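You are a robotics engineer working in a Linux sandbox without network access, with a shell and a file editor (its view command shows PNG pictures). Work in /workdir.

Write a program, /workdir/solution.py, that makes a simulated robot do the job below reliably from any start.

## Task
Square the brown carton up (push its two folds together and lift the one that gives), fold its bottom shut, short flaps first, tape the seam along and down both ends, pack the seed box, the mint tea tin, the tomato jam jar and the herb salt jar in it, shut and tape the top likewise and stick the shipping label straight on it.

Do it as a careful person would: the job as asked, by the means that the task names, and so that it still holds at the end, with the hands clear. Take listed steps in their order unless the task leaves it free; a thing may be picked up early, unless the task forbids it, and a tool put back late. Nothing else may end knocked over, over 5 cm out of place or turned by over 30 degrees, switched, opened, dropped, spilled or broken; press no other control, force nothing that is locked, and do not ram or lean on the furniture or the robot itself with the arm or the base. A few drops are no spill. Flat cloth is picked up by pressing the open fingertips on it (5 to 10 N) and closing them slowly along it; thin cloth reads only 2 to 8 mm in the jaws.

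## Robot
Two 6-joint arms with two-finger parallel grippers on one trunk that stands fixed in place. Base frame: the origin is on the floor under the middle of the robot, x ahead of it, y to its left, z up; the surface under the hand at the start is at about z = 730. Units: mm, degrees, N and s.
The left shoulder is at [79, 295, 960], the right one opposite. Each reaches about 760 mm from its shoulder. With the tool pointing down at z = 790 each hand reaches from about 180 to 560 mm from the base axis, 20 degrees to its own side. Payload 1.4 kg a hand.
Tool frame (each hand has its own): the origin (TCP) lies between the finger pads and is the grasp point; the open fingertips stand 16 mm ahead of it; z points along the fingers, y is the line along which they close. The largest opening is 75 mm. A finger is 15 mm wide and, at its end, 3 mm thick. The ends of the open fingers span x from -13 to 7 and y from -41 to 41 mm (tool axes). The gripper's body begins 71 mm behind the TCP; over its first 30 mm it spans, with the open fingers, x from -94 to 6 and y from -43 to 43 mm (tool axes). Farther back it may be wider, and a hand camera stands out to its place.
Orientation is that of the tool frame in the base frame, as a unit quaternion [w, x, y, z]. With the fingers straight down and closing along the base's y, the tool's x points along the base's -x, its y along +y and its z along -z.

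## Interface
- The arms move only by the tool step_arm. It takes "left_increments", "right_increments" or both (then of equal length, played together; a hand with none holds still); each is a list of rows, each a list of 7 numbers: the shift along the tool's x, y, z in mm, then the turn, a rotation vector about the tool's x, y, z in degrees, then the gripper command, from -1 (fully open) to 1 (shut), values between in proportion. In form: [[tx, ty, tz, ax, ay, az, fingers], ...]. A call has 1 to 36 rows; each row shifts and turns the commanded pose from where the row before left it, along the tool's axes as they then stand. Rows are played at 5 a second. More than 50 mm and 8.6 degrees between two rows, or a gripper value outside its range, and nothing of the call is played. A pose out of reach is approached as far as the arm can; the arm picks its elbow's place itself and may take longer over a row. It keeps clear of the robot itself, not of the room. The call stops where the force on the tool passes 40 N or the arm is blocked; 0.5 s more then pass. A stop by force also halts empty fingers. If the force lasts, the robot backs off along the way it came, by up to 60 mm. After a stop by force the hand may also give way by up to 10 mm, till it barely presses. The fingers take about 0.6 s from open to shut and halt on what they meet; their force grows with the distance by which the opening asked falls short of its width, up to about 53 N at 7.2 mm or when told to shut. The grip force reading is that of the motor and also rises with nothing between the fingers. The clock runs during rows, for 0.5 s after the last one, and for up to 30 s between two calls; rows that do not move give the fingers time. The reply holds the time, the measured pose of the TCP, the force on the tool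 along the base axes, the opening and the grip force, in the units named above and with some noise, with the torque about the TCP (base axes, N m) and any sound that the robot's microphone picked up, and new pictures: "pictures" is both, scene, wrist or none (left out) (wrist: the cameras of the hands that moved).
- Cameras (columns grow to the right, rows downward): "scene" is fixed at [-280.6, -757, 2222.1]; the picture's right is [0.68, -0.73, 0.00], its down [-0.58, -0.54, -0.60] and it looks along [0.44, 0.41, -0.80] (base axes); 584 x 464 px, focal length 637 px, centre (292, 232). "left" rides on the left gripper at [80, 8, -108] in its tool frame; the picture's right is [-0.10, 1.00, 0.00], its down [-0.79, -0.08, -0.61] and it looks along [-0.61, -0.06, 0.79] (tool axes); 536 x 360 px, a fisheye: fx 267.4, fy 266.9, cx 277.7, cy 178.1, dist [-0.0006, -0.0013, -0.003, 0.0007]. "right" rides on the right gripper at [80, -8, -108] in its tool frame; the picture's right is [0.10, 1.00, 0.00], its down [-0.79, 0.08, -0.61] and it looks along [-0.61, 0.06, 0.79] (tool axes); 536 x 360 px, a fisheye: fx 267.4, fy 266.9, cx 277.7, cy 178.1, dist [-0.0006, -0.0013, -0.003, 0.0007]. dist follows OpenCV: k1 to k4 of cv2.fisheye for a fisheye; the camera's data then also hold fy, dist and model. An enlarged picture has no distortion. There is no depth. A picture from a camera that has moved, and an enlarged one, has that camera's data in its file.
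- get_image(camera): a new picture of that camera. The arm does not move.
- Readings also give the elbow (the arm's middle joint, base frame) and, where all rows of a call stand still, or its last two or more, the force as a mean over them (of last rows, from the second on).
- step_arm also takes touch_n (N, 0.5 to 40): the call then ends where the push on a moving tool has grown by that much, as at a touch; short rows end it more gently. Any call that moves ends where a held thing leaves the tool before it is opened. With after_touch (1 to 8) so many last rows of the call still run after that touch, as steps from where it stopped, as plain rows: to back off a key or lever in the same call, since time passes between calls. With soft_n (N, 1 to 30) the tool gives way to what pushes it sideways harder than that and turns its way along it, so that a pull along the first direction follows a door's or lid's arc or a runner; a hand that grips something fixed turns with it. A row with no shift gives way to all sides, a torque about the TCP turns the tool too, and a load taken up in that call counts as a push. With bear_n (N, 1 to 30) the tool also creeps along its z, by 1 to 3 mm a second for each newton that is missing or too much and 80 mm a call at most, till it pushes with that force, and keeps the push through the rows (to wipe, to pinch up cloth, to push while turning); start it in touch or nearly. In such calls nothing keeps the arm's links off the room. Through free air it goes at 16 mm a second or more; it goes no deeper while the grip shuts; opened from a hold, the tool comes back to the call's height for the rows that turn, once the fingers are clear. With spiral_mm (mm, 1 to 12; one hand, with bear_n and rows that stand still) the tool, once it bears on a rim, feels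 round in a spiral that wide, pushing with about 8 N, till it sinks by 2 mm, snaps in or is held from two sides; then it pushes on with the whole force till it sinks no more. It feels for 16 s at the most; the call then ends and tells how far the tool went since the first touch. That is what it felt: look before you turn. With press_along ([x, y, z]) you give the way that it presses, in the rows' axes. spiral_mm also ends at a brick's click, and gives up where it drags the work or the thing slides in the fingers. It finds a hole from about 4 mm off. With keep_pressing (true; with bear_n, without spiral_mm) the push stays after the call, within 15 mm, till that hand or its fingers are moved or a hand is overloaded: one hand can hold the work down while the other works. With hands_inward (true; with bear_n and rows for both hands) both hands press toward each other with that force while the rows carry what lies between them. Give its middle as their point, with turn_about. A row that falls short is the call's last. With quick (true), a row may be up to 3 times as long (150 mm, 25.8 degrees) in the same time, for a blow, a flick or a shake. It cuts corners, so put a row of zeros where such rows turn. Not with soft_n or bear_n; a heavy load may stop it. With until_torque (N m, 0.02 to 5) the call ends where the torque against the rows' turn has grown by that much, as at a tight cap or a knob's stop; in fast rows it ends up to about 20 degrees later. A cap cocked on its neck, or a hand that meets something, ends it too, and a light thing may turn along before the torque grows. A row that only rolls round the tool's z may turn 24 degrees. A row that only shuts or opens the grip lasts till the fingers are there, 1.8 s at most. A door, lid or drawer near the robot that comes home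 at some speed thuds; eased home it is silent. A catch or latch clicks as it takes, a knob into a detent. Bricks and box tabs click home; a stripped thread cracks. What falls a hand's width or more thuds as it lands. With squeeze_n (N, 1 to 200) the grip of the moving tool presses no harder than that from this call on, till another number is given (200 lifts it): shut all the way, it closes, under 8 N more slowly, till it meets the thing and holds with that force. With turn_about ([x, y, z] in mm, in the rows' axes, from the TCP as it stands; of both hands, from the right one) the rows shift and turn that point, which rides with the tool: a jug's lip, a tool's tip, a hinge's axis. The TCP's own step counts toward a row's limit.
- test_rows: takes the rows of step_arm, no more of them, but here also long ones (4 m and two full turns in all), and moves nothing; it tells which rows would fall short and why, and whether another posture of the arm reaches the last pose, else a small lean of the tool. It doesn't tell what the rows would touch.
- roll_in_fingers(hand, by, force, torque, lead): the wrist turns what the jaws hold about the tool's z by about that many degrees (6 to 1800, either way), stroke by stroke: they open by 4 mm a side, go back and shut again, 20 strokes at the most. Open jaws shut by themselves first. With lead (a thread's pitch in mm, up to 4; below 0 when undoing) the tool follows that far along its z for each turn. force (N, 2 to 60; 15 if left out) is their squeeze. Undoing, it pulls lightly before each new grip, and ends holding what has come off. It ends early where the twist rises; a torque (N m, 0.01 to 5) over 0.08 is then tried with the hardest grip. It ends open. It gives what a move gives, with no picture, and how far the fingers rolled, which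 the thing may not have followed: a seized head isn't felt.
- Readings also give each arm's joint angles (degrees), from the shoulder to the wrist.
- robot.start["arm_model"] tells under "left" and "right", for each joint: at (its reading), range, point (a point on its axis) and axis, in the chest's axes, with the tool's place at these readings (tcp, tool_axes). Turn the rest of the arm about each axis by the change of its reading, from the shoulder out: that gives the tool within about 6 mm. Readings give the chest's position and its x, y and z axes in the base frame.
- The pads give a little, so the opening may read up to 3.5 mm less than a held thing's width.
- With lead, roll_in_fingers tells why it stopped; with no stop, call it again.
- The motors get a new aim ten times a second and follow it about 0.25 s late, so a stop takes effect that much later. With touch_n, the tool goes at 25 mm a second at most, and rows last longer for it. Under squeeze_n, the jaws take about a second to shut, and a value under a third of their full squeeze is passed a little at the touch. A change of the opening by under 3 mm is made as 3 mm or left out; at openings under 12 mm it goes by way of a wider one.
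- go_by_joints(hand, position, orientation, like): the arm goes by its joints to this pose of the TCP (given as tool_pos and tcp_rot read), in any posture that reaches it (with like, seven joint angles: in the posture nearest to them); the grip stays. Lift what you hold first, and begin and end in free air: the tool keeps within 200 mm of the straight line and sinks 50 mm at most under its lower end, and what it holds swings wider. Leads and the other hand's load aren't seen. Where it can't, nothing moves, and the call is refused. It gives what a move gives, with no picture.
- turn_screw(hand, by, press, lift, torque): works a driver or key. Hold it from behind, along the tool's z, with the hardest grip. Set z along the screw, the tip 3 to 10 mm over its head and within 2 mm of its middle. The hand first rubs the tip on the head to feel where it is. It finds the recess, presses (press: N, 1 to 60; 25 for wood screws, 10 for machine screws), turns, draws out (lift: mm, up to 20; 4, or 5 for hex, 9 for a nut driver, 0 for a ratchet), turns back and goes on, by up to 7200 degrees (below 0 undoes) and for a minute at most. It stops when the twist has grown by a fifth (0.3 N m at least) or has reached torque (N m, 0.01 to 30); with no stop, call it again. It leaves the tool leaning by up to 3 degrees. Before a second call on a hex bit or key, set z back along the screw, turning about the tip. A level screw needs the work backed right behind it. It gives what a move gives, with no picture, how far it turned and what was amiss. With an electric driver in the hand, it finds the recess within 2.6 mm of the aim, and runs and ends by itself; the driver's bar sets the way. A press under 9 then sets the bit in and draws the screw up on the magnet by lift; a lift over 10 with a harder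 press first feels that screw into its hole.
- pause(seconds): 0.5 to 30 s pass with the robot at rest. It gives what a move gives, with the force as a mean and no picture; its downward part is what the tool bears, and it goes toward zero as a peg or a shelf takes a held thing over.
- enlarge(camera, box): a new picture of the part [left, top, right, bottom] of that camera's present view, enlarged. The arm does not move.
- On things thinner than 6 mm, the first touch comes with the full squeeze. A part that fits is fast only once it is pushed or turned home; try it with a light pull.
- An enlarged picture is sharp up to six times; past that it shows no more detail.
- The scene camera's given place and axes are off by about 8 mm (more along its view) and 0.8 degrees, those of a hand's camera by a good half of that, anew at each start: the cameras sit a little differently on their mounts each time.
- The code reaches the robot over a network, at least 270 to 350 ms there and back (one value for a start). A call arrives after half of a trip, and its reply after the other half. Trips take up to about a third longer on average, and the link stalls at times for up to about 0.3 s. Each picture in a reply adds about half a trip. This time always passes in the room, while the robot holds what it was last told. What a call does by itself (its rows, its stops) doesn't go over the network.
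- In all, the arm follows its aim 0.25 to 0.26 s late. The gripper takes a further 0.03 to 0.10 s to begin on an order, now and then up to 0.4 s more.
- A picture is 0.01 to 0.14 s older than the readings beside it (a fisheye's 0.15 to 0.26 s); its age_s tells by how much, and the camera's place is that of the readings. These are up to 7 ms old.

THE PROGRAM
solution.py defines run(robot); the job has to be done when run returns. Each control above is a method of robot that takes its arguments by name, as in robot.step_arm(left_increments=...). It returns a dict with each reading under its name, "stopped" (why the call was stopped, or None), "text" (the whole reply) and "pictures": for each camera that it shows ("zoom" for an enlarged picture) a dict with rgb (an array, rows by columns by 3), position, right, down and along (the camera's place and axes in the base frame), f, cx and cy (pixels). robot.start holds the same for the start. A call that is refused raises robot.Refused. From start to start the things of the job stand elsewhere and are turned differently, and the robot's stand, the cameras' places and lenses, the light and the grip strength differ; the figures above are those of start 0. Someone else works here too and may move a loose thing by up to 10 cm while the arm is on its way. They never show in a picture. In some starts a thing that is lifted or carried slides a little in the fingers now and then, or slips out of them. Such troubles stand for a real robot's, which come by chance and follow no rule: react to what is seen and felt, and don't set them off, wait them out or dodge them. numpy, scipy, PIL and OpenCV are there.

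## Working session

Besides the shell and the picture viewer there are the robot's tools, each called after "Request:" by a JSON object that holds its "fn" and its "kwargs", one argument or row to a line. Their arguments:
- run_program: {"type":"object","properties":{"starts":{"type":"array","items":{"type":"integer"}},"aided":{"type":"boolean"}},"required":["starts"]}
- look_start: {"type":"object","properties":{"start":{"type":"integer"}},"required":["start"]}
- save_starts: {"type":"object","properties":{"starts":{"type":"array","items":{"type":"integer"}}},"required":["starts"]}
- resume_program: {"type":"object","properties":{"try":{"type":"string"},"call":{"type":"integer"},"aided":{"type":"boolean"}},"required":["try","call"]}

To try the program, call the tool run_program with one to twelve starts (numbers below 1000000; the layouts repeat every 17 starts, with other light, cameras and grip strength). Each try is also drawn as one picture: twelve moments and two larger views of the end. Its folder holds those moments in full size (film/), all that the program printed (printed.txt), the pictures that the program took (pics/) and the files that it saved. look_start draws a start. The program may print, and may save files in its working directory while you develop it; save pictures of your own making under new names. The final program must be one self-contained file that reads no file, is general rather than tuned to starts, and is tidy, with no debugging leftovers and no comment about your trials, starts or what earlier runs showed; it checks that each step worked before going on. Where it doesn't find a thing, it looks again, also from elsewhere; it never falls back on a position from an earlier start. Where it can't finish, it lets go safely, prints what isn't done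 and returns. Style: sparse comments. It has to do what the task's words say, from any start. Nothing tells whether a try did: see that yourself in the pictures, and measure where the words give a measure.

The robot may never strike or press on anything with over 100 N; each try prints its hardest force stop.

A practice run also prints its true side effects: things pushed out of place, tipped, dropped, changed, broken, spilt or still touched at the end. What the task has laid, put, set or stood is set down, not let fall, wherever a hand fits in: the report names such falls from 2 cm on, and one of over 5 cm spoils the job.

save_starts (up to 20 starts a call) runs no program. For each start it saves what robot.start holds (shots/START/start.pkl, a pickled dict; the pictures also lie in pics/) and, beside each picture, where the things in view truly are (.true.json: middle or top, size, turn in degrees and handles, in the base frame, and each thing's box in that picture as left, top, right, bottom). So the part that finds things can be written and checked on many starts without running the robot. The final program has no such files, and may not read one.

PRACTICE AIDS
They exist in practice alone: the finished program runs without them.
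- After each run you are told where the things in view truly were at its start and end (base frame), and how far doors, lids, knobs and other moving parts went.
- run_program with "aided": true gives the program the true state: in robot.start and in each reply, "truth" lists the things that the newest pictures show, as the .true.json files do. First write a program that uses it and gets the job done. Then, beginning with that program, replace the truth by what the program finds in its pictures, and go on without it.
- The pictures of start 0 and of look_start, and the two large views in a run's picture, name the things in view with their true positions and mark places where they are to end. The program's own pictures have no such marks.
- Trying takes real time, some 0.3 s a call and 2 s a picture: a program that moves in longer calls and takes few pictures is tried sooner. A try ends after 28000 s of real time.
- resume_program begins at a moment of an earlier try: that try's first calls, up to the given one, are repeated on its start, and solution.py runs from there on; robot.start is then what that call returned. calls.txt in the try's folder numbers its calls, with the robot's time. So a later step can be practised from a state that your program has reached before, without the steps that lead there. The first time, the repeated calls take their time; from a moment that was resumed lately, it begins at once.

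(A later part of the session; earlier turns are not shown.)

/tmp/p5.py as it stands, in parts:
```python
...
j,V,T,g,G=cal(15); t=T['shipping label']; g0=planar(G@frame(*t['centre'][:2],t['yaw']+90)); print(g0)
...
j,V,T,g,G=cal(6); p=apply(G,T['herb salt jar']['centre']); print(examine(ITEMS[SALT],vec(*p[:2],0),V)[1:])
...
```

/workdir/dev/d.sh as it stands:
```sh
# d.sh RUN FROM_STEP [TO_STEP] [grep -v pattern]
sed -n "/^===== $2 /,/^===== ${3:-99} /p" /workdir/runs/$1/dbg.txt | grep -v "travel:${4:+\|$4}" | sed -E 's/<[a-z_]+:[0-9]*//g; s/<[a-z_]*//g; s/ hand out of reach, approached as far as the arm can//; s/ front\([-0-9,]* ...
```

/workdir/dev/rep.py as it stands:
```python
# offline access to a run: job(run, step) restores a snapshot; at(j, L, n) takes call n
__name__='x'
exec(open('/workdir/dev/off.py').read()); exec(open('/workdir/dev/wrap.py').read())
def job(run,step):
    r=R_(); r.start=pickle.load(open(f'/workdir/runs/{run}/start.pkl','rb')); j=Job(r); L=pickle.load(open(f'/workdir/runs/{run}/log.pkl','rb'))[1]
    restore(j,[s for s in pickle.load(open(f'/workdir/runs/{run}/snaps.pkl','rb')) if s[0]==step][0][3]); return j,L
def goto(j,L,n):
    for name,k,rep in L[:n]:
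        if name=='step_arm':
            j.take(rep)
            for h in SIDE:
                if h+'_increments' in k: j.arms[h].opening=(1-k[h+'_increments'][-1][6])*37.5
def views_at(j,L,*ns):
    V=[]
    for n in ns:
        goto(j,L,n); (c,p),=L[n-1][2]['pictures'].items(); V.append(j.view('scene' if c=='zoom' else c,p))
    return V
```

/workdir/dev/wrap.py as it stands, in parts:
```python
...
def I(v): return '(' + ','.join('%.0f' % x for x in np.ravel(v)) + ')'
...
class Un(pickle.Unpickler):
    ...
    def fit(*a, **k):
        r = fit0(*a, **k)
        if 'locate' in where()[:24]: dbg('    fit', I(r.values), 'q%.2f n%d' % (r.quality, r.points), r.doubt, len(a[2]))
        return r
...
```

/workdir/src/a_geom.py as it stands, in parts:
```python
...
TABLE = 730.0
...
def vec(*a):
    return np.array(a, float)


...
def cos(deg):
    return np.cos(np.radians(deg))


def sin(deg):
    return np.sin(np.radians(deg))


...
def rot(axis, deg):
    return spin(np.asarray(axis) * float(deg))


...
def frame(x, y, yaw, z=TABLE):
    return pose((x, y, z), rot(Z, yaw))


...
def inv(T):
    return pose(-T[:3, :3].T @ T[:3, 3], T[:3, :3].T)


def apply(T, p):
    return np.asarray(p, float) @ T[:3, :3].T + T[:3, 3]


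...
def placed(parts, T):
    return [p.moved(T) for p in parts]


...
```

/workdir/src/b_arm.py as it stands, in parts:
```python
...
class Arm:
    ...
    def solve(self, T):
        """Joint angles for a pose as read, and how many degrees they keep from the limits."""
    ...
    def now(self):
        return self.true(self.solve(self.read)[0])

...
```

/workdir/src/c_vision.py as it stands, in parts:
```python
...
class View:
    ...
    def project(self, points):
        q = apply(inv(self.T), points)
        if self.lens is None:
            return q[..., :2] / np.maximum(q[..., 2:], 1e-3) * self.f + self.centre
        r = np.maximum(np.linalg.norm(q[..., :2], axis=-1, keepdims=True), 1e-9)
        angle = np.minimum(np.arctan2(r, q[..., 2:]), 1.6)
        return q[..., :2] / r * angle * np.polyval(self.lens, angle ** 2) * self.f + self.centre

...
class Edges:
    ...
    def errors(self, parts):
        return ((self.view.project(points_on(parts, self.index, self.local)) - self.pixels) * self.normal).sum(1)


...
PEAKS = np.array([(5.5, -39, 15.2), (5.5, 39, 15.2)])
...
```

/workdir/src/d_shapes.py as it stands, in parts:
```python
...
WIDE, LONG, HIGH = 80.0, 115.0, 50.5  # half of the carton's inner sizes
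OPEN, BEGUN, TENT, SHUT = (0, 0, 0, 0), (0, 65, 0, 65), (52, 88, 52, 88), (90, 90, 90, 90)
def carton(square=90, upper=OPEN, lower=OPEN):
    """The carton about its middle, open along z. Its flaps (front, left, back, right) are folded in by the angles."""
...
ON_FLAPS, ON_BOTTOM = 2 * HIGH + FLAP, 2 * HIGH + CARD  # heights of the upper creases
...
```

Request:
{"fn": "run_program", "kwargs": {
  "starts": [4,13,2],
  "aided": true
}}

```text
start 4: the program ran to its end; ended at 837 s after 261 calls; force stops 2, the hardest at 46 N; side effects: none; picture: runs/063_start4/film.png
truly, at the start (base frame, mm): brown carton middle [410.0, -137.0, 732.0], turned -90.0 degrees; seed box middle [415.0, 60.0, 745.0], turned -82.0 degrees; brown carton inside top [365.0, -137.0, 813.0], turned -90.0 degrees; mint tea tin middle [280.0, 249.0, 762.0], turned 134.0 degrees; tomato jam jar middle [281.0, 71.0, 761.0], turned -89.0 degrees; herb salt jar middle [371.0, 170.0, 759.0], turned 123.0 degrees; shipping label middle [545.0, 128.0, 805.0], turned -90.0 degrees; brown carton left bottom flap middle [323.0, -102.0, 738.0], turned to 0.0 degrees (shut 90.0, open 0.0); brown carton front bottom flap middle [319.0, -137.0, 732.0], turned to 0.0 degrees (shut 90.0, open 0.0); brown carton left wall middle [410.0, -102.0, 738.0], turned to 2.0 degrees (shut 90.0, open 0.0); brown carton back bottom flap middle [319.0, -297.0, 741.0], turned to 0.0 degrees (shut 90.0, open 0.0); brown carton left top flap middle [497.0, -102.0, 738.0], turned to 0.0 degrees (shut 90.0, open 0.0); brown carton back wall middle [410.0, -297.0, 741.0], turned to 178.0 degrees (shut 90.0, open 0.0); brown carton front top flap middle [501.0, -137.0, 732.0], turned to 0.0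 degrees (shut 90.0, open 0.0); brown carton right bottom flap middle [323.0, -332.0, 735.0], turned to -0.0 degrees (shut 90.0, open 0.0); brown carton right wall middle [410.0, -332.0, 735.0], turned to 2.0 degrees (shut 90.0, open 0.0)
truly, at the end (base frame, mm): brown carton middle [438.0, -108.0, 861.0], turned -65.0 degrees; seed box middle [532.0, 360.0, 745.0], turned -43.0 degrees; brown carton inside top [512.0, -74.0, 906.0], turned -65.0 degrees; mint tea tin middle [280.0, 249.0, 762.0], turned 134.0 degrees; tomato jam jar middle [425.0, 242.0, 761.0], turned -53.0 degrees; herb salt jar middle [371.0, 170.0, 759.0], turned 123.0 degrees; shipping label middle [545.0, 128.0, 805.0], turned -90.0 degrees; brown carton front bottom flap middle [448.0, -104.0, 951.0], turned to 15.7 degrees (shut 90.0, open 0.0); brown carton right bottom flap middle [545.0, -144.0, 910.0], turned to 87.8 degrees (shut 90.0, open 0.0); brown carton right wall middle [562.0, -180.0, 861.0], turned to 89.1 degrees (shut 90.0, open 0.0); red tape gun middle [444.0, -550.0, 759.0], turned 5.0 degrees; wooden tray middle [430.0, 546.0, 747.0], turned -90.0 degrees; brown carton front top flap middle [442.0, -106.0, 770.0], turned to 6.2 degrees (shut 90.0, open 0.0); brown carton left wall middle [463.0, 31.0, 861.0], turned to 89.1 degrees (shut 90.0, open 0.0); brown carton back bottom flap middle [559.0, -54.0, 938.0], turned to 50.0 degrees (shut 90.0, open 0.0); brown carton left bottom flap middle [480.0, -6.0, 911.0], turned to 86.5 degrees (shut 90.0, open 0.0)
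truly, parts that move: brown carton left bottom flap turns from 90 (shut) to 0 (open) degrees: 0 at the start, 0 to 111.7 on the way, 86.5 at the end; brown carton front bottom flap turns from 90 (shut) to 0 (open) degrees: 0 at the start, 0 to 32.3 on the way, 15.7 at the end; brown carton left wall turns from 90 (shut) to 0 (open) degrees: 2 at the start, 2 to 135 on the way, 89.1 at the end; brown carton back bottom flap turns from 90 (shut) to 0 (open) degrees: 0 at the start, -20.2 to 90.3 on the way, 50 at the end; brown carton left top flap turns from 90 (shut) to 0 (open) degrees: 0 at the start, -1.3 to 0 on the way, -1.3 at the end; brown carton back wall turns from 90 (shut) to 0 (open) degrees: 178 at the start, 45 to 178 on the way, 90.9 at the end; brown carton front top flap turns from 90 (shut) to 0 (open) degrees: 0 at the start, -4 to 17.6 on the way, 6.2 at the end; brown carton right bottom flap turns from 90 (shut) to 0 (open) degrees: -0 at the start, -0 to 110.6 on the way, 87.8 at the end
0 find the thing c0 t0 | 1 square the car c55 t162 | 2 stand it botto c75 t238 | 3 fold the botto c92 t287 | Trying again: stopped in row 24 (left hand): the force on the tool passed its limit at 44 N (the readings are from after the stop); the commanded pose is now the measured one
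Trying again: stopped in row 22 (left hand): the force on the tool passed its limit at 46 N (the readings are from after the stop); the commanded pose is now the measured one
Trying again: stopped in row 14 (left hand): the held thing left the tool; the commanded pose is now the measured one
Traceback (most recent call last):
  File "solution.py", line 2055, in develop
    step()
    ~~~~^^
  File "solution.py", line 1674, in fold_shut
    raise Trouble('the flaps do not stay folded')
<run_path>.Trouble: the flaps do not stay folded

t837 real 2275

start 13: the program ran to its end; ended at 973 s after 335 calls; force stops 3, the hardest at 56 N; side effects: none; picture: runs/063_start13/film.png
truly, at the start (base frame, mm): brown carton middle [255.0, -105.0, 732.0], turned -61.0 degrees; seed box middle [259.0, 257.0, 745.0], turned -159.0 degrees; brown carton inside top [216.0, -127.0, 813.0], turned -61.0 degrees; mint tea tin middle [321.0, 99.0, 762.0], turned -31.0 degrees; tomato jam jar middle [213.0, 96.0, 761.0], turned -127.0 degrees; herb salt jar middle [389.0, 279.0, 759.0], turned 81.0 degrees; shipping label middle [452.0, 114.0, 805.0], turned -80.0 degrees; brown carton left top flap middle [315.0, -32.0, 738.0], turned to 0.0 degrees (shut 90.0, open 0.0); brown carton front top flap middle [335.0, -61.0, 732.0], turned to 0.0 degrees (shut 90.0, open 0.0); brown carton left wall middle [238.0, -74.0, 738.0], turned to 2.0 degrees (shut 90.0, open 0.0); label feeder middle [478.0, 118.0, 767.0], turned -80.0 degrees; brown carton back top flap middle [413.0, -201.0, 741.0], turned to 0.0 degrees (shut 90.0, open 0.0); brown carton back wall middle [333.0, -245.0, 741.0], turned to 178.0 degrees (shut 90.0, open 0.0); brown carton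 left bottom flap middle [162.0, -117.0, 738.0], turned to 0.0 degrees (shut 90.0, open 0.0); brown carton front bottom flap middle [175.0, -149.0, 732.0], turned to 0.0 degrees (shut 90.0, open 0.0); brown carton back bottom flap middle [253.0, -289.0, 741.0], turned to 0.0 degrees (shut 90.0, open 0.0)
truly, at the end (base frame, mm): brown carton middle [480.0, -249.0, 782.0], turned -89.0 degrees; seed box middle [400.0, -253.0, 752.0], turned 97.0 degrees; mint tea tin middle [309.0, 153.0, 762.0], turned 60.0 degrees; tomato jam jar middle [221.0, 151.0, 761.0], turned -130.0 degrees; herb salt jar middle [389.0, 279.0, 759.0], turned 81.0 degrees; shipping label middle [452.0, 114.0, 805.0], turned -80.0 degrees; brown carton back top flap middle [339.0, -253.0, 867.0], turned to 33.7 degrees (shut 90.0, open 0.0); brown carton right top flap middle [401.0, -367.0, 870.0], turned to 1.2 degrees (shut 90.0, open 0.0); brown carton front top flap middle [480.0, -249.0, 874.0], turned to 0.3 degrees (shut 90.0, open 0.0); brown carton back wall middle [316.0, -253.0, 783.0], turned to 90.1 degrees (shut 90.0, open 0.0); brown carton right wall middle [401.0, -368.0, 782.0], turned to 89.9 degrees (shut 90.0, open 0.0); brown carton left top flap middle [395.0, -135.0, 870.0], turned to 1.2 degrees (shut 90.0, open 0.0); brown carton right bottom flap middle [400.0, -328.0, 736.0], turned to 89.7 degrees (shut 90.0, open 0.0); brown carton back bottom flap middle [357.0, -252.0, 732.0], turned to 89.9 degrees (shut 90.0, open 0.0); red tape gun middle [349.0, -530.0, 759.0], turned 22.0 degrees; brown carton left wall middle [395.0, -135.0, 782.0], turned to 89.9 degrees (shut 90.0, open 0.0)
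truly, parts that move: brown carton left top flap turns from 90 (shut) to 0 (open) degrees: 0 at the start, 0 to 1.5 on the way, 1.2 at the end; brown carton front top flap turns from 90 (shut) to 0 (open) degrees: 0 at the start, -7.3 to 5 on the way, 0.3 at the end; brown carton left wall turns from 90 (shut) to 0 (open) degrees: 2 at the start, 2 to 135 on the way, 89.9 at the end; brown carton back top flap turns from 90 (shut) to 0 (open) degrees: 0 at the start, -1.1 to 68.5 on the way, 33.7 at the end; brown carton back wall turns from 90 (shut) to 0 (open) degrees: 178 at the start, 45 to 178 on the way, 90.1 at the end; brown carton left bottom flap turns from 90 (shut) to 0 (open) degrees: 0 at the start, 0 to 113.6 on the way, 89.7 at the end; brown carton front bottom flap turns from 90 (shut) to 0 (open) degrees: 0 at the start, -7.1 to 90.3 on the way, 90 at the end; brown carton back bottom flap turns from 90 (shut) to 0 (open) degrees: 0 at the start, -21.8 to 90.3 on the way, 89.9 at the end
0 find the thing c0 t0 | 1 square the car c50 t149 | 2 stand it botto c104 t316 | 3 fold the botto c121 t362 | Trying again: stopped in row 7 (right hand): the force on the tool passed its limit at 56 N (the readings are from after the stop); the commanded pose is now the measured one
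Trying again: stopped in row 8 (right hand): the force on the tool passed its limit at 43 N (the readings are from after the stop); the commanded pose is now the measured one
4 tape the botto c213 t626 | 5 turn the carto c268 t792 | 6 pack the items c298 t866 | ^^^^^^^^^^^^^^^^^^^^^^^^^^^^^^^^^^
  File "solution.py", line 2005, in wrapped
    try: r = f(*a, **k)
             ~^^^^^^^^^
  File "solution.py", line 354, in play
    raise (Slipped if 'left the tool' in stopped else Trouble)(stopped)
<run_path>.Trouble: stopped in row 3 (right hand): the force on the tool passed its limit at 56 N (the readings are from after the stop); the commanded pose is now the measured one

t973 real 2805

start 2: the program ran to its end; ended at 905 s after 290 calls; force stops 0; side effects: none; picture: runs/063_start2/film.png
truly, at the start (base frame, mm): brown carton middle [514.0, -158.0, 732.0], turned -96.0 degrees; seed box middle [716.0, -10.0, 745.0], turned 98.0 degrees; brown carton inside top [470.0, -154.0, 813.0], turned -96.0 degrees; mint tea tin middle [402.0, 155.0, 762.0], turned 0.0 degrees; tomato jam jar middle [510.0, 41.0, 761.0], turned 177.0 degrees; herb salt jar middle [521.0, 170.0, 759.0], turned 111.0 degrees; shipping label middle [698.0, 141.0, 805.0], turned -116.0 degrees; brown carton left bottom flap middle [431.0, -114.0, 738.0], turned to 0.0 degrees (shut 90.0, open 0.0); brown carton front bottom flap middle [424.0, -149.0, 732.0], turned to 0.0 degrees (shut 90.0, open 0.0); brown carton back bottom flap middle [407.0, -308.0, 741.0], turned to 0.0 degrees (shut 90.0, open 0.0); brown carton left wall middle [518.0, -123.0, 738.0], turned to 2.0 degrees (shut 90.0, open 0.0); wooden tray middle [530.0, 546.0, 747.0], turned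 -90.0 degrees; brown carton right bottom flap middle [408.0, -343.0, 735.0], turned to -0.0 degrees (shut 90.0, open 0.0); brown carton back wall middle [498.0, -317.0, 741.0], turned to 178.0 degrees (shut 90.0, open 0.0); brown carton right wall middle [495.0, -352.0, 735.0], turned to 2.0 degrees (shut 90.0, open 0.0); brown carton left top flap middle [605.0, -132.0, 738.0], turned to 0.0 degrees (shut 90.0, open 0.0)
truly, at the end (base frame, mm): brown carton middle [343.0, -226.0, 861.0], turned -87.0 degrees; seed box middle [716.0, -10.0, 745.0], turned 98.0 degrees; brown carton inside top [425.0, -222.0, 906.0], turned -87.0 degrees; mint tea tin middle [393.0, 165.0, 762.0], turned -24.0 degrees; tomato jam jar middle [475.0, 250.0, 761.0], turned 145.0 degrees; herb salt jar middle [521.0, 170.0, 759.0], turned 111.0 degrees; shipping label middle [698.0, 141.0, 805.0], turned -116.0 degrees; brown carton front bottom flap middle [342.0, -226.0, 953.0], turned to -1.2 degrees (shut 90.0, open 0.0); brown carton right bottom flap middle [430.0, -305.0, 930.0], turned to 58.3 degrees (shut 90.0, open 0.0); brown carton right wall middle [431.0, -340.0, 861.0], turned to 88.9 degrees (shut 90.0, open 0.0); brown carton left bottom flap middle [420.0, -140.0, 931.0], turned to 56.6 degrees (shut 90.0, open 0.0); brown carton back bottom flap middle [517.0, -219.0, 951.0], turned to -15.1 degrees (shut 90.0, open 0.0); brown carton front top flap middle [343.0, -226.0, 770.0], turned to 0.1 degrees (shut 90.0, open 0.0); brown carton right top flap middle [431.0, -340.0, 774.0], turned to 0.0 degrees (shut 90.0, open 0.0); brown carton back wall middle [506.0, -220.0, 861.0], turned to 91.1 degrees (shut 90.0, open 0.0); brown carton left wall middle [418.0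, -106.0, 861.0], turned to 88.9 degrees (shut 90.0, open 0.0)
truly, parts that move: brown carton left bottom flap turns from 90 (shut) to 0 (open) degrees: 0 at the start, -9.5 to 109.4 on the way, 56.6 at the end; brown carton front bottom flap turns from 90 (shut) to 0 (open) degrees: 0 at the start, -1.5 to 1.5 on the way, -1.2 at the end; brown carton back bottom flap turns from 90 (shut) to 0 (open) degrees: 0 at the start, -23.4 to 0 on the way, -15.1 at the end; brown carton left wall turns from 90 (shut) to 0 (open) degrees: 2 at the start, 2 to 135 on the way, 88.9 at the end; brown carton right bottom flap turns from 90 (shut) to 0 (open) degrees: -0 at the start, -0 to 112 on the way, 58.3 at the end; brown carton back wall turns from 90 (shut) to 0 (open) degrees: 178 at the start, 45 to 178 on the way, 91.1 at the end; brown carton right wall turns from 90 (shut) to 0 (open) degrees: 2 at the start, 2 to 135 on the way, 88.9 at the end; brown carton left top flap turns from 90 (shut) to 0 (open) degrees: 0 at the start, 0 to 0 on the way, -0 at the end
0 find the thing c0 t0 | 1 square the car c54 t159 | 2 stand it botto c84 t264 | 3 fold the botto c101 t318 | Traceback (most recent call last):
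  File "solution.py", line 2055, in develop
    step()
    ~~~~^^
  File "solution.py", line 1674, in fold_shut
    raise Trouble('the flaps do not stay folded')
<run_path>.Trouble: the flaps do not stay folded

t905 real 2404
```

```bash
cd /workdir; W=150 sh dev/d.sh 063_start4 3 4 'fit \|hold_sides\|option\|_gun' | head -90
```

```text
===== 3 fold the bottom shut call 92
place_for (422,-139,1)
  96 t300 true_up:1614 L(508,-111,971) f(1,0,1) w40 R(343,-173,961) f(2,-0,0) w40 
  97 t302 true_up:1615 L(509,-111,970) f(4,-2,3) w3 R(344,-173,962) f(1,0,1) w3 
  98 t305 true_up:1616 L(504,-88,971) f(4,-3,1) w3 R(342,-197,962) f(-2,1,-0) w3 
  99 t307 true_up:1617 L(504,-105,971) f(-4,2,-1) w3 R(339,-180,962) f(2,-1,1) w3 
  100 t310 true_up:1618 L(507,-107,1015) f(-3,2,-2) w40 R(342,-179,1007) f(-2,-1,-2) w39 
BOX (422,-137,1,92,1,2,-4,1) true (423,-134,861) yaw2 sq92 (-4,0,1,1,-0,-0,0,-0)
  109 t341 fold_short:1626 L(420,6,959) f(-0,1,1) w40 R(424,-280,954) f(2,-2,1) w39 
  110 t346 fold_short:1627 L(424,-80,890) f(0,-2,4) w40 R(425,-194,890) f(-3,1,2) w39 
  111 t349 fold_short:1628 L(421,-40,958) f(3,-2,1) w40 R(424,-235,956) f(2,-0,0) w39 
  112 t351 rise:380 L(422,-42,998) f(-5,2,-3) w40 R(424,-236,992) f(-3,1,-2) w39 
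BOX (420,-142,0,92,-0,66,-6,65) true (423,-134,861) yaw1 sq90 (-4,0,1,1,58,-0,58,-0)
place_for (420,-142,0)
  121 t381 fold_long:1640 L(506,-64,964) f(-4,2,0) w18 R(400,-78,965) f(-3,0,-0) w0 
  122 t383 fold_long:1641 L(506,-64,965) f(-2,1,1) w3 
  123 t385 fold_long:1642 L(503,-64,965) f(4,-1,3) w3 R(398,-74,908) f(-1,-2,5) w0 
  124 t389 fold_long:1643 L(464,-63,951) f(1,-0,2) w3 
  125 t391 fold_long:1644 R(401,-75,1001) f(1,0,-2) w0 
  126 t395 fold_long:1645 L(448,-64,925) f(0,0,3) w3 R(458,-151,962) f(-1,1,1) w0 
  127 t397 fold_long:1646 R(456,-150,925) f(0,-1,4) w0 
  128 t399 fold_long:1647 L(449,-63,928) f(0,0,2) w14 
  129 t400 fold_long:1648 L(436,-15,925) f(2,-1,-2) w14 
  130 t403 fold_long:1649 R(455,-152,909) f(-1,-0,20) w0 L(401,-13,1024) f(-1,-0,-2) w44 
  131 t406 fold_long:1650 L(347,-97,1021) f(-2,2,-1) w44 
  132 t408 fold_long:1651 L(348,-97,971) f(0,0,1) w44 
!! stopped in row 24 (left hand): the force on the tool passed its limit at 44 N (the readings are from after the stop); the commanded pose is now the
  133 t414 fold_long:1653 L(392,-103,943) f(-4,5,12) w44 
  134 t416 back_off:1520 L(389,-105,944) f(-4,3,7) w44 R(504,-134,939) f(3,-2,2) w20 
  135 t418 back_off:1521 L(397,-69,1000) f(-0,0,-1) w44 R(509,-159,1051) f(1,1,-1) w20 
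BOX (448,-131,-5,91,5,117,52,88) true (449,-127,861) yaw-4 sq91 (51,4,4,-1,88,-0,86,-0)
place_for (448,-131,-5)
  144 t447 fold_long:1640 L(542,-57,957) f(-6,2,-0) w18 R(448,-55,1015) f(-0,0,3) w0 
  145 t449 fold_long:1641 L(543,-58,955) f(-1,0,0) w0 
  146 t452 fold_long:1642 L(538,-56,950) f(6,-1,0) w0 R(455,-43,956) f(-1,-1,3) w0 
  147 t455 fold_long:1643 L(501,-52,940) f(2,-0,-0) w0 
  148 t458 fold_long:1644 R(446,-61,1043) f(-0,-0,-2) w0 
  149 t461 fold_long:1645 L(488,-50,924) f(0,2,3) w0 R(499,-133,1001) f(3,-1,0) w0 
  150 t463 fold_long:1646 R(504,-126,966) f(-0,-1,1) w0 
  151 t465 fold_long:1647 L(489,-50,927) f(0,1,5) w14 
  152 t467 fold_long:1648 L(482,-1,930) f(4,-2,1) w14 
  153 t469 fold_long:1649 R(507,-145,913) f(0,0,1) w0 L(439,3,1011) f(-1,0,-2) w44 
  154 t472 fold_long:1650 L(380,-79,1010) f(-3,1,-1) w44 
  155 t475 fold_long:1651 L(381,-77,960) f(-1,0,2) w44 
!! stopped in row 22 (left hand): the force on the tool passed its limit at 46 N (the readings are from after the stop); the commanded pose is now the
  156 t481 fold_long:1653 L(448,-81,946) f(-1,1,7) w44 
  157 t483 back_off:1520 L(446,-80,947) f(1,-1,4) w44 R(535,-127,949) f(-1,-0,-1) w20 
  158 t485 back_off:1521 L(451,-45,1011) f(0,-0,-1) w44 R(540,-156,1070) f(-1,1,-1) w20 
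BOX (512,-72,6,91,5,68,36,65) true (512,-67,861) yaw8 sq91 (36,4,4,-1,87,-0,84,0)
place_for (470,-120,0)
  171 t532 settle:1693 L(468,-9,886) f(0,1,1) w0 R(499,-190,914) f(-1,-1,3) w0 
  172 t534 settle:1694 L(477,42,879) f(3,-2,-2) w0 R(512,-240,906) f(-3,2,3) w0 
BOX (524,-183,-6,90,1,65,-20,65) true (526,-178,861) yaw-6 sq88 (41,3,0,2,84,-0,89,0)
place_for (455,-150,0)
  183 t577 settle:1693 L(448,-23,868) f(-4,12,4) w0 R(509,-243,904) f(2,-13,3) w0 
  184 t579 settle:1694 L(462,12,877) f(2,-1,-1) w0 R(496,-276,891) f(-2,2,-0) w0 
BOX (456,-134,6,89,2,69,42,73) true (456,-129,861) yaw8 sq88 (41,4,1,0,84,-0,88,0)
place_for (456,-134,6)
  191 t601 fold_long:1640 L(532,-42,960) f(-2,1,1) w18 R(446,-62,1016) f(-2,-0,0) w0 
  192 t603 fold_long:1641 L(533,-43,961) f(-0,1,1) w0 
  193 t605 fold_long:1642 L(529,-43,957) f(4,-1,-0) w0 R(455,-48,958) f(-1,-1,4) w0 
  194 t609 fold_long:1643 L(492,-46,946) f(2,-1,-0) w0 
  195 t612 fold_long:1644 R(444,-68,1045) f(1,0,-1) w0 
  196 t615 fold_long:1645 L(478,-47,926) f(-1,1,4) w0 R(513,-128,1005) f(4,-2,1) w0 
  197 t617 fold_long:1646 R(517,-121,971) f(0,-0,1) w0 
  198 t619 fold_long:1647 L(478,-46,930) f(1,-0,2) w14 
  199 t621 fold_long:1648 L(462,1,934) f(2,-2,1) w14 
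  200 t623 fold_long:1649 R(520,-139,919) f(0,-0,1) w0 L(419,-4,1017) f(-0,-0,-2) w44 
  201 t626 fold_long:1650 L(377,-96,1015) f(-3,1,-1) w44 
  202 t629 fold_long:1651 L(379,-93,964) f(-0,-0,1) w44 
  203 t635 fold_long:1653 L(432,-89,923) f(-6,8,36) w46 
  204 t640 fold_long:1654 R(509,-135,1025) f(-2,1,-2) w0 L(451,-88,990) f(1,0,-2) w44 
BOX (513,-83,18,90,9,90,49,88) true (512,-79,861) yaw20 sq89 (46,3,11,5,86,-0,88,0)
place_for (470,-120,0)
  215 t679 settle:1693 L(467,-10,888) f(-0,0,1) w0 R(497,-189,913) f(-0,-0,2) w0 
  216 t681 settle:1694 L(477,42,879) f(3,-2,-1) w0 R(512,-240,906) f(-3,2,3) w0 
BOX (508,-189,-5,88,8,58,46,60) true (512,-184,861) yaw-4 sq88 (46,3,6,5,85,-0,88,0)
place_for (455,-150,0)
  229 t735 settle:1693 L(446,-21,868) f(-3,10,3) w0 R(508,-242,903) f(2,-12,3) w0 
  230 t737 settle:1694 L(462,12,879) f(2,-1,-1) w0 R(497,-275,889) f(-3,1,0) w0 
BOX (457,-134,4,88,8,66,47,66) true (458,-129,861) yaw7 sq88 (46,4,7,5,85,-0,88,0)
place_for (457,-134,4)
  237 t759 fold_long:1640 L(536,-46,960) f(2,1,0) w18 R(450,-62,1016) f(-2,-1,2) w0 
  238 t761 fold_long:1641 L(537,-46,961) f(1,0,1) w0 
  239 t764 fold_long:1642 L(532,-46,958) f(4,-1,-0) w0 R(457,-48,957) f(-1,-1,3) w0 
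  240 t767 fold_long:1643 L(495,-48,945) f(3,-0,-0) w0 
  241 t770 fold_long:1644 R(448,-69,1045) f(0,0,-1) w0 
  242 t773 fold_long:1645 L(481,-48,927) f(0,0,3) w0 R(513,-130,1005) f(4,0,1) w0 
  243 t775 fold_long:1646 R(518,-123,971) f(-1,-0,1) w0 
  244 t777 fold_long:1647 L(481,-48,931) f(1,0,3) w14 
```

```bash
cd /workdir; W=150 sh dev/d.sh 063_start2 3 4 'hold_sides\|option\|_gun' | head -52; W=150 sh dev/d.sh 063_start13 3 4 'fit \|hold_sides\|option\|_gun' | head -70
```

```text
===== 3 fold the bottom shut call 101
place_for (440,-150,0)
  107 t337 settle:1693 L(439,-33,881) f(-2,10,3) w0 R(445,-267,880) f(-0,-7,2) w0 
  108 t339 settle:1694 L(444,6,881) f(2,-2,-1) w0 R(449,-306,884) f(-3,1,-0) w0 
BOX (439,-148,1,86,2,-1,24,-16) true (436,-160,861) yaw-1 sq86 (-6,2,0,0,-0,-0,0,0)
place_for (439,-148,1)
  115 t362 true_up:1614 L(487,-117,965) f(-4,2,0) w40 R(360,-183,965) f(1,-0,0) w40 
  116 t364 true_up:1615 L(487,-119,964) f(-2,1,-0) w0 R(362,-182,966) f(1,-0,1) w3 
  117 t369 true_up:1616 L(514,-93,970) f(2,-2,1) w0 R(361,-207,966) f(-2,2,0) w3 
  118 t370 true_up:1617 L(518,-111,974) f(-5,4,-0) w0 R(358,-191,965) f(3,-3,6) w3 
  119 t373 true_up:1618 L(520,-112,1019) f(-4,3,-1) w40 R(358,-189,1008) f(-3,0,-2) w40 
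BOX (453,-147,-4,86,0,-0,-7,0) true (450,-160,861) yaw-6 sq86 (-6,1,-1,0,-0,-0,0,0)
  128 t401 true_up:1614 L(536,-123,970) f(4,-1,3) w40 R(371,-174,965) f(3,0,1) w40 
  129 t404 true_up:1615 L(535,-122,972) f(-3,2,-0) w0 R(371,-174,965) f(0,0,-0) w2 
  130 t408 true_up:1616 L(532,-86,974) f(6,-3,2) w0 R(370,-214,965) f(-3,2,-0) w2 
  131 t410 true_up:1617 L(534,-117,973) f(-4,4,-0) w0 R(368,-181,965) f(2,-2,2) w2 
  132 t413 true_up:1618 L(523,-111,1017) f(-2,2,0) w40 R(369,-180,1010) f(-2,-0,-1) w40 
BOX (466,-136,-10,85,-1,0,-6,1) true (464,-149,861) yaw-11 sq84 (-6,1,-1,1,-1,-0,0,0)
  141 t442 true_up:1614 L(520,-108,962) f(-4,2,2) w40 R(379,-154,965) f(3,0,0) w40 
  142 t445 true_up:1615 L(520,-110,962) f(-2,1,1) w0 R(379,-153,964) f(1,-0,0) w3 
  143 t450 true_up:1616 L(527,-63,976) f(-3,-1,2) w0 R(385,-212,964) f(-2,2,0) w3 
  144 t452 true_up:1617 L(523,-102,963) f(-3,2,-1) w0 R(375,-163,964) f(2,-1,2) w2 
  145 t455 true_up:1618 L(510,-95,1000) f(-2,1,-1) w40 R(378,-163,1009) f(-1,-0,-2) w40 
BOX (467,-128,-8,92,-2,1,-6,-0) true (466,-140,861) yaw-9 sq91 (-6,1,-0,1,0,-0,0,0)
  154 t485 fold_short:1626 L(484,14,960) f(4,-1,0) w40 R(446,-271,959) f(3,-2,0) w40 
  155 t490 fold_short:1627 L(474,-70,890) f(4,-4,4) w40 R(459,-186,891) f(-0,1,4) w40 
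  156 t493 fold_short:1628 L(478,-30,958) f(5,-3,1) w40 R(456,-227,961) f(-3,1,-1) w40 
  157 t494 rise:380 L(475,-30,996) f(-2,1,0) w40 R(459,-228,1001) f(-4,2,-2) w40 
BOX (467,-128,-9,89,1,66,-6,65) true (466,-138,861) yaw-10 sq90 (-6,1,-0,1,57,-0,58,0)
place_for (455,-135,0)
  168 t532 settle:1693 L(451,-19,880) f(-0,8,2) w0 R(460,-252,880) f(-0,-7,1) w0 
  169 t535 settle:1694 L(459,21,881) f(2,-1,-0) w0 R(463,-292,884) f(-3,2,-0) w0 
BOX (453,-134,1,88,1,66,-7,65) true (452,-146,861) yaw0 sq89 (-6,1,-0,1,57,-0,58,0)
place_for (453,-134,1)
  176 t555 fold_long:1640 L(535,-53,965) f(0,1,1) w18 R(429,-70,970) f(0,-1,2) w0 
  177 t557 fold_long:1641 L(535,-53,964) f(-0,1,0) w0 
  178 t560 fold_long:1642 L(531,-53,963) f(3,-1,-1) w0 R(429,-65,916) f(-1,0,5) w0 
  179 t563 fold_long:1643 L(492,-53,947) f(3,-2,-1) w0 
  180 t565 fold_long:1644 R(430,-69,1004) f(1,0,-1) w0 
  181 t569 fold_long:1645 L(476,-54,923) f(0,1,2) w0 R(489,-142,967) f(1,-0,1) w0 
  182 t571 fold_long:1646 R(488,-142,928) f(-0,0,2) w0 
  183 t573 fold_long:1647 L(477,-53,923) f(0,0,1) w14 
  184 t574 fold_long:1648 L(464,-5,925) f(1,-1,-2) w14 
  185 t577 fold_long:1649 R(484,-169,883) f(-1,0,4) w0 L(428,-3,1025) f(-0,-0,-2) w44 
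  186 t580 fold_long:1650 L(376,-90,1024) f(-3,2,-1) w44 
  187 t582 fold_long:1651 L(378,-90,973) f(0,0,1) w44 
  188 t588 fold_long:1653 L(442,-62,875) f(-3,1,0) w44 
  189 t593 fold_long:1654 R(489,-146,987) f(-0,1,-1) w0 L(452,-89,995) f(-0,1,-1) w44 
BOX (480,-203,-18,91,3,65,-6,65) true (476,-217,861) yaw-20 sq92 (-5,2,1,-0,44,-0,58,0)
place_for (440,-150,0)
  200 t634 settle:1693 L(437,-33,880) f(0,8,2) w0 R(445,-266,880) f(-0,-8,1) w0 
  201 t636 settle:1694 L(444,6,881) f(2,-2,-1) w0 R(447,-306,884) f(-2,2,-0) w0 
===== 3 fold the bottom shut call 121
place_for (383,-134,2)
  125 t373 true_up:1614 L(466,-102,966) f(4,-2,1) w40 R(298,-167,966) f(2,1,0) w40 
  126 t376 true_up:1615 L(463,-103,966) f(0,-0,0) w3 R(302,-165,966) f(0,-0,1) w2 
  127 t379 true_up:1616 L(458,-78,965) f(2,-2,1) w3 R(302,-191,966) f(-1,2,1) w2 
  128 t381 true_up:1617 L(460,-97,967) f(-5,3,-2) w3 R(299,-174,966) f(2,-1,2) w2 
  129 t384 true_up:1618 L(465,-98,1011) f(-2,1,-2) w40 R(296,-174,1011) f(-1,-0,-1) w40 
BOX (384,-136,3,88,3,1,-7,-1) true (386,-143,861) yaw1 sq89 (-5,-0,0,0,0,0,0,0)
  139 t413 true_up:1614 L(470,-100,965) f(2,-0,0) w40 R(304,-173,966) f(2,0,0) w40 
  140 t416 true_up:1615 L(468,-101,965) f(-1,0,0) w3 R(308,-173,966) f(3,-0,1) w2 
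  141 t420 true_up:1616 L(452,-63,965) f(3,-3,2) w3 R(310,-209,966) f(-2,2,0) w2 
  142 t422 true_up:1617 L(460,-97,966) f(-4,2,-0) w3 R(301,-176,966) f(3,-0,1) w2 
  143 t425 true_up:1618 L(465,-97,1009) f(-1,0,-2) w40 R(299,-176,1011) f(0,0,-1) w40 
BOX (384,-137,3,91,1,2,-6,-0) true (384,-144,861) yaw2 sq91 (-5,-0,-0,-0,0,0,0,0)
  153 t453 fold_short:1626 L(373,5,957) f(-0,-0,1) w40 R(388,-278,961) f(-0,-0,2) w40 
  154 t458 fold_short:1627 L(382,-82,889) f(-2,0,3) w40 R(383,-192,891) f(-0,1,3) w40 
  155 t461 fold_short:1628 L(378,-39,955) f(2,-2,0) w40 R(386,-232,961) f(3,-0,1) w40 
  156 t462 rise:380 L(378,-42,993) f(0,-0,-1) w40 R(385,-229,1002) f(0,0,-1) w40 
BOX (383,-139,2,90,2,64,-6,65) true (384,-146,861) yaw2 sq90 (-5,-0,-0,0,60,0,58,0)
place_for (383,-139,2)
  166 t492 fold_long:1640 L(462,-60,961) f(-4,2,-0) w18 R(354,-72,970) f(0,0,1) w0 
  167 t494 fold_long:1641 L(462,-60,961) f(0,0,2) w3 
  168 t496 fold_long:1642 L(459,-60,962) f(4,-1,2) w3 R(351,-70,911) f(-1,-1,4) w0 
  169 t500 fold_long:1643 L(422,-60,948) f(2,1,1) w3 
  170 t503 fold_long:1644 R(354,-72,1003) f(0,-0,-1) w0 
  171 t506 fold_long:1645 L(406,-62,930) f(-1,3,10) w3 R(415,-144,966) f(-0,0,1) w0 
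  172 t508 fold_long:1646 R(415,-142,931) f(-0,-0,5) w0 
  173 t510 fold_long:1647 L(407,-61,929) f(-0,1,4) w14 
  174 t512 fold_long:1648 L(386,-15,924) f(1,-0,-2) w14 
  175 t514 fold_long:1649 R(412,-145,912) f(2,-0,20) w0 L(351,-13,1026) f(0,-1,-2) w44 
  176 t518 fold_long:1650 L(304,-97,1018) f(-2,2,-0) w44 
  177 t520 fold_long:1651 L(306,-96,967) f(-0,1,0) w44 
  178 t526 fold_long:1653 L(348,-100,925) f(-7,10,33) w45 
  179 t531 fold_long:1654 R(414,-147,988) f(-0,1,-2) w0 L(378,-97,993) f(0,-0,-2) w44 
BOX (443,-135,5,91,12,89,51,88) true (446,-142,861) yaw5 sq91 (51,16,9,-1,88,0,86,0)
place_for (443,-135,5)
  189 t565 fold_long:1640 L(519,-51,962) f(-1,1,1) w18 R(413,-70,977) f(2,-2,13) w0 
  190 t567 fold_long:1641 L(519,-51,962) f(0,0,1) w0 
!! stopped in row 7 (right hand): the force on the tool passed its limit at 56 N (the readings are from after the stop); the commanded pose is now the
  191 t569 fold_long:1642 L(517,-49,958) f(-2,1,-0) w0 R(429,-66,959) f(0,-0,6) w2 
  192 t570 back_off:1520 L(517,-50,958) f(-3,1,0) w20 R(429,-67,958) f(2,0,1) w20 
  193 t572 back_off:1521 L(518,-12,1020) f(0,0,-1) w20 R(427,-94,1032) f(-0,0,-1) w20 
BOX (410,-137,7,90,24,65,-20,56) true (408,-144,861) yaw6 sq90 (51,4,25,5,87,1,87,-0)
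place_for (410,-137,7)
  203 t601 fold_long:1640 L(485,-51,965) f(-4,2,-1) w17 R(381,-75,967) f(1,-2,8) w0 
  204 t603 fold_long:1641 L(487,-52,966) f(-3,1,-0) w0 
!! stopped in row 8 (right hand): the force on the tool passed its limit at 43 N (the readings are from after the stop); the commanded pose is now the
  205 t605 fold_long:1642 L(481,-50,962) f(-0,-0,0) w0 R(395,-70,931) f(-1,-1,1) w0 
  206 t607 back_off:1520 L(481,-50,961) f(2,-0,0) w20 R(397,-70,933) f(-1,-0,2) w20 
  207 t609 back_off:1521 L(478,-14,1029) f(-1,-1,-1) w20 R(398,-97,1013) f(0,0,-1) w20 
BOX (443,-137,10,89,44,88,52,88) true (444,-144,861) yaw10 sq90 (51,4,44,1,87,1,87,-1)
===== 4 tape the bottom call 213
```

```bash
cd /workdir; grep -h "CAL" -A0 runs/063_start{2,4,13}/dbg.txt | cut -c1-420; W=150 sh dev/d.sh 063_start2 2 3 'option'; grep -n "" runs/063_start2/calls.txt | sed -n '100,175p' | grep -v step_arm | cut -d: -f2 | tr '\n' ';'; cat > /tmp/r2.py <<'E'
exec(open('/workdir/dev/rep.py').read())
run=sys.argv[1]; j,L=job(run,3)
for n,(name,k,rep) in enumerate(L,1):
    if name in('get_image','enlarge') and int(sys.argv[2])<=n<=int(sys.argv[3]):
        v,=views_at(j,L,n); T={t['name']:t for t in rep['truth']}
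        if 'brown carton' not in T: continue
        for t in L[max(0,n-30):n+6]:
            for x in t[2].get('truth',[]): T.setdefault(x['name'],x)
        f=T['brown carton']; sq=T['brown carton left wall']['now']; yaw=f['yaw']+90
        c=vec(*f['centre'])+rot(Z,yaw)@(81.75*vec(sin(sq),-cos(sq),0))
        fl=[T[f'brown carton {a} bottom flap']['now'] for a in('front','left','back','right')]
        sh=lambda p: placed(carton(sq,fl,OPEN),frame(*p[:3],TABLE+ON_FLAPS-HIGH+p[3]))
        r=fit(sh,(*c[:2],yaw,0),[v],(20,20,8,20),(30,15,8,4))
        print(n,k['camera'],I(v.T[:3,3]),'err',r.values-(*c[:2],yaw,0),'q%.2f'%r.quality,r.points,r.doubt)
E
python3 /tmp/r2.py 063_start2 100 200
```

```text
CAL (array([ 514.6, -144.5,   -4.2]), np.float64(0.9814402375649591), np.int64(1322)) [ 1.4 -0.2 -4.  -1.7  0.1  0.1 -1.6  0.9  0.5  2.3  0.3  2.2  3.2  3.5 -9.7  0.4  0.3  0. ] [-1.4  0.2 -2.4  0.1 -0.1  0.1  1.8 -0.2 -0.1 -1.5  0.3 -1.9 -1.4 -4.2 -2.6 -0.1  0.  -0.1]
--
CAL (array([ 408.8, -139.6,   -1. ]), np.float64(0.9828947368421053), np.int64(1494)) [-1.   0.9 -1.6 -1.4 -1.5 -0.1  1.1  1.7  0.6 -2.9  0.8  1.8  2.8  0.9 -1.2  0.1  0.6  0. ] [ 1.  -0.9 -7.  -0.  -0.4 -0.  -0.3  0.1 -0.3  1.2  0.4  3.8  6.2  2.6 -6.7 -0.3  0.1  0.6]
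--
CAL (array([253.2, -97.7,  29.2]), np.float64(0.9248188405797102), np.int64(1021)) [-0.2 -3.6 -1.4 -0.1 -0.2 -0.1  0.3 -1.   1.6 -0.3  2.  -5.   4.4 -1.9 -1.6  0.1  0.1 -0.1] [ 0.2  3.6  2.8  0.1  0.4  0.   0.1 -0.1  0.8 -1.2 -1.8 -0.3 -0.4  3.4 -3.3  0.1 -0.4 -0.1]
===== 2 stand it bottom up call 84
place_for (440,-150,0)
  88 t280 stand_up:1593 L(351,-64,904) f(-1,1,1) w75 
  89 t283 stand_up:1594 L(377,-133,894) f(-1,2,1) w75 
  90 t285 stand_up:1595 L(387,-135,933) f(0,-0,-1) w3 
  91 t290 stand_up:1596 L(459,-137,1038) f(-5,2,-2) w3 
  92 t292 stand_up:1597 L(465,-137,1015) f(0,-0,1) w3 
  93 t294 stand_up:1598 L(466,-137,1017) f(0,-0,1) w24 
  94 t297 stand_up:1599 L(531,-139,976) f(-5,2,0) w24 
  95 t299 stand_up:1600 L(531,-139,976) f(-5,3,-0) w44 
  96 t301 stand_up:1601 L(529,-79,1012) f(2,-1,-1) w44 
BOX (468,-136,1,88,1,-1,15,-6) true (466,-146,861) yaw-1 sq86 (-6,1,0,1,-0,-0,0,0)
===== 3 fold the bottom shut call 101
100 309.8 s get_image;102 317.8 s get_image;111 347.6 s enlarge;112 348.1 s get_image;122 384.7 s enlarge;123 385.1 s get_image;125 390.1 s get_image;135 424.7 s enlarge;136 425.1 s get_image;138 431.8 s get_image;148 466.6 s enlarge;149 467.0 s get_image;151 475.4 s get_image;160 506.1 s enlarge;161 506.5 s get_image;163 515.1 s get_image;172 543.0 s enlarge;173 543.5 s get_image;100 left (169,343,1130) err [-0.1  0.4  1.3 -0.4] q0.65 13 [14.4 13.7  4.7 14. ]
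102 left (425,96,1156) err [1.8 7.6 1.9 2.3] q0.76 96 [1.  1.4 0.6 1.6]
111 scene (266,-798,1465) err [1.9 0.3 1.7 9.2] q0.69 116 [1.1 3.8 0.3 4.7]
112 left (168,343,1131) err [-11.2  10.1  -1.8   2.4] q0.68 39 [6.5 6.4 3.1 7.1]
122 scene (266,-798,1465) err [ 3.9 12.4  1.3  0.4] q0.95 164 [0.9 2.7 0.3 3. ]
123 left (167,343,1130) err [ 0.9 13.   3.1 -0.9] q0.97 37 [5.8 5.3 2.9 5.5]
125 right (211,-315,1133) err [ 2.2 13.4  1.5  0.2] q0.91 121 [1.7 1.1 0.9 1.3]
135 scene (266,-798,1465) err [ 2.8 10.3  1.4 -0.7] q0.93 148 [1.1 3.  0.3 2.6]
136 left (168,341,1130) err [-3.9  9.   0.8 -2.4] q1.00 36 [5.2 4.9 2.4 5.1]
138 right (422,-415,1114) err [ 0.7 11.2  1.8  0.8] q0.83 91 [0.9 1.7 0.6 1.8]
148 scene (266,-798,1465) err [ 4.6 26.8  1.  -6.1] q0.81 145 [1.1 3.4 0.3 3.7]
149 left (168,341,1131) err [ 8.  18.8  7.7 -2. ] q0.95 41 [5.5 4.8 3.  4. ]
151 right (408,-335,1197) err [-1.1 11.5  1.6 -1.5] q0.89 109 [1.5 1.  1.2 2.6]
160 scene (266,-798,1465) err [ 3.6 24.8  1.4  1.8] q0.65 100 [1.7 4.4 0.4 4.8]
161 left (168,341,1130) err [10.5 21.4  9.7 -2.1] q0.98 43 [5.4 4.7 2.6 4. ]
163 left (481,112,1167) err [-0.3  7.8  2.  -0.9] q0.77 99 [1.  1.2 0.7 2.3]
172 scene (266,-798,1465) err [ -1.  -37.3   3.6  29. ] q0.28 44 [2.4 6.7 1.8 4.7]
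173 left (168,342,1131) err [-12.3   2.8  -5.   -2.1] q0.96 43 [5.8 5.2 3.3 5.2]
192 scene (266,-798,1465) err [ 8.3 22.4  1.8 -8. ] q0.80 119 [1.2 3.1 0.4 4.9]
193 left (168,341,1130) err [0. 0. 0. 0.] q0.00 0 [19.  19.   7.6 19. ]
195 right (191,-293,1102) err [ 4.1 14.8  1.7 -1.2] q0.96 95 [1.6 1.1 0.9 2.8]
```

```bash
cd /workdir; ls runs/063_start2/film; cat > /tmp/r3.py <<'E'
exec(open('/workdir/dev/rep.py').read())
out=[]
for run,n in (('063_start2',163),('063_start4',0),('063_start13',0)):
    j,L=job(run,3)
    n=[i+1 for i,c in enumerate(L) if c[0]=='get_image' and c[1]['camera']=='left'][3]
    v,=views_at(j,L,n); im=np.ascontiguousarray(v.rgb.astype(np.uint8)[...,::-1]); 
    im=cv2.resize(im,None,fx=2,fy=2,interpolation=cv2.INTER_CUBIC)
    for p in v.project(apply(v.T@inv(v.arm.camera),PEAKS)): cv2.circle(im,((p+.5)*2).astype(int).tolist(),3,(0,0,255),1)
    for p in v.project(apply(v.T@inv(v.arm.mount),PEAKS)): cv2.circle(im,((p+.5)*2).astype(int).tolist(),3,(0,255,0),1)
    out.append(im[330:560,300:850]); print(j.left.errors[12:15],v.f,v.centre)
cv2.imwrite('/tmp/v.png',np.vstack(out))
E
python3 /tmp/r3.py
```

```text
00_0s.png
01_29s.png
02_57s.png
03_131s.png
04_167s.png
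05_211s.png
06_272s.png
07_343s.png
08_432s.png
09_593s.png
10_739s.png
11_905s.png
[ 3.2  3.5 -9.7] [267.4 266.9] [277.2 177.6]
[ 2.8  0.9 -1.2] [267.4 266.9] [277.2 177.6]
[ 4.4 -1.9 -1.6] [267.4 266.9] [277.2 177.6]
```

View /tmp/v.png

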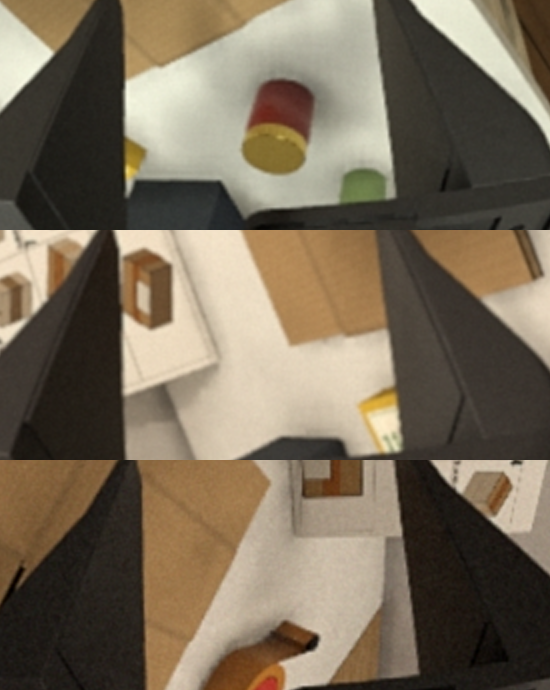

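```bash
cd /workdir; sed -i 's/im\[330:560,300:850\]/im[270:400,330:780]/' /tmp/r3.py; python3 /tmp/r3.py; cat > /tmp/r4.py <<'E'
exec(open('/workdir/dev/rep.py').read())
# true camera pose from truth boxes? list what a truth entry holds
j,L=job('063_start2',3)
print(L[162][2]['truth'][0]); print([t['name'] for t in L[162][2]['truth']])
for n in (128,176,177,179):
    goto(j,L,n); r=L[n-1][2]; print(n,r['left_joint angles'],j.left.solve(j.left.read)[0],r['left_tool_pos'],j.left.now()[:3,3],r['left_width'],r['left_grasp_force'],r['text'].count('short'))
E
python3 /tmp/r4.py
```

```text
[ 3.2  3.5 -9.7] [267.4 266.9] [277.2 177.6]
[ 2.8  0.9 -1.2] [267.4 266.9] [277.2 177.6]
[ 4.4 -1.9 -1.6] [267.4 266.9] [277.2 177.6]
{'name': 'brown carton', 'centre': [386.0, -124.0, 861.0], 'size': [230.0, 101.0, 4.0], 'yaw': -100.0, 'tilt': 90, 'foot_top_z': [811.0, 912.0]}
['brown carton', 'seed box', 'brown carton inside', 'mint tea tin', 'tomato jam jar', 'herb salt jar', 'shipping label', 'brown carton left bottom flap', 'brown carton front bottom flap', 'brown carton back bottom flap', 'brown carton left wall', 'brown carton right bottom flap', 'brown carton back wall', 'brown carton left top flap', 'brown carton right wall', 'brown carton front top flap']
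128 [31.0, 63.7, 0.0, 26.1, 40.5, 31.9, -42.9] [ 30.9  63.7  26.1  40.5  31.9 -43. ] [530.2, -128.1, 991.6] [ 536.8 -108.4  975.4] 40.1 0.1 0
176 [23.5, 44.5, 0.0, 68.2, 11.4, 26.3, -32.9] [ 23.5  44.4  68.3  11.1  26.3 -32.7] [530.8, -55.8, 984.6] [534.9 -37.4 969.2] 18.0 0.0 0
177 [23.5, 44.4, 0.0, 68.4, 11.0, 26.5, -32.6] [ 23.5  44.4  68.5  10.8  26.6 -32.5] [531.2, -55.9, 983.6] [535.3 -37.5 968.2] 0.0 43.9 0
179 [29.4, 27.6, 0.0, 113.3, -36.3, 40.6, -61.8] [ 29.4  27.5 113.2 -36.   40.5 -61.9] [483.1, -54.7, 968.3] [488.6 -37.9 950. ] 0.0 44.2 0
```

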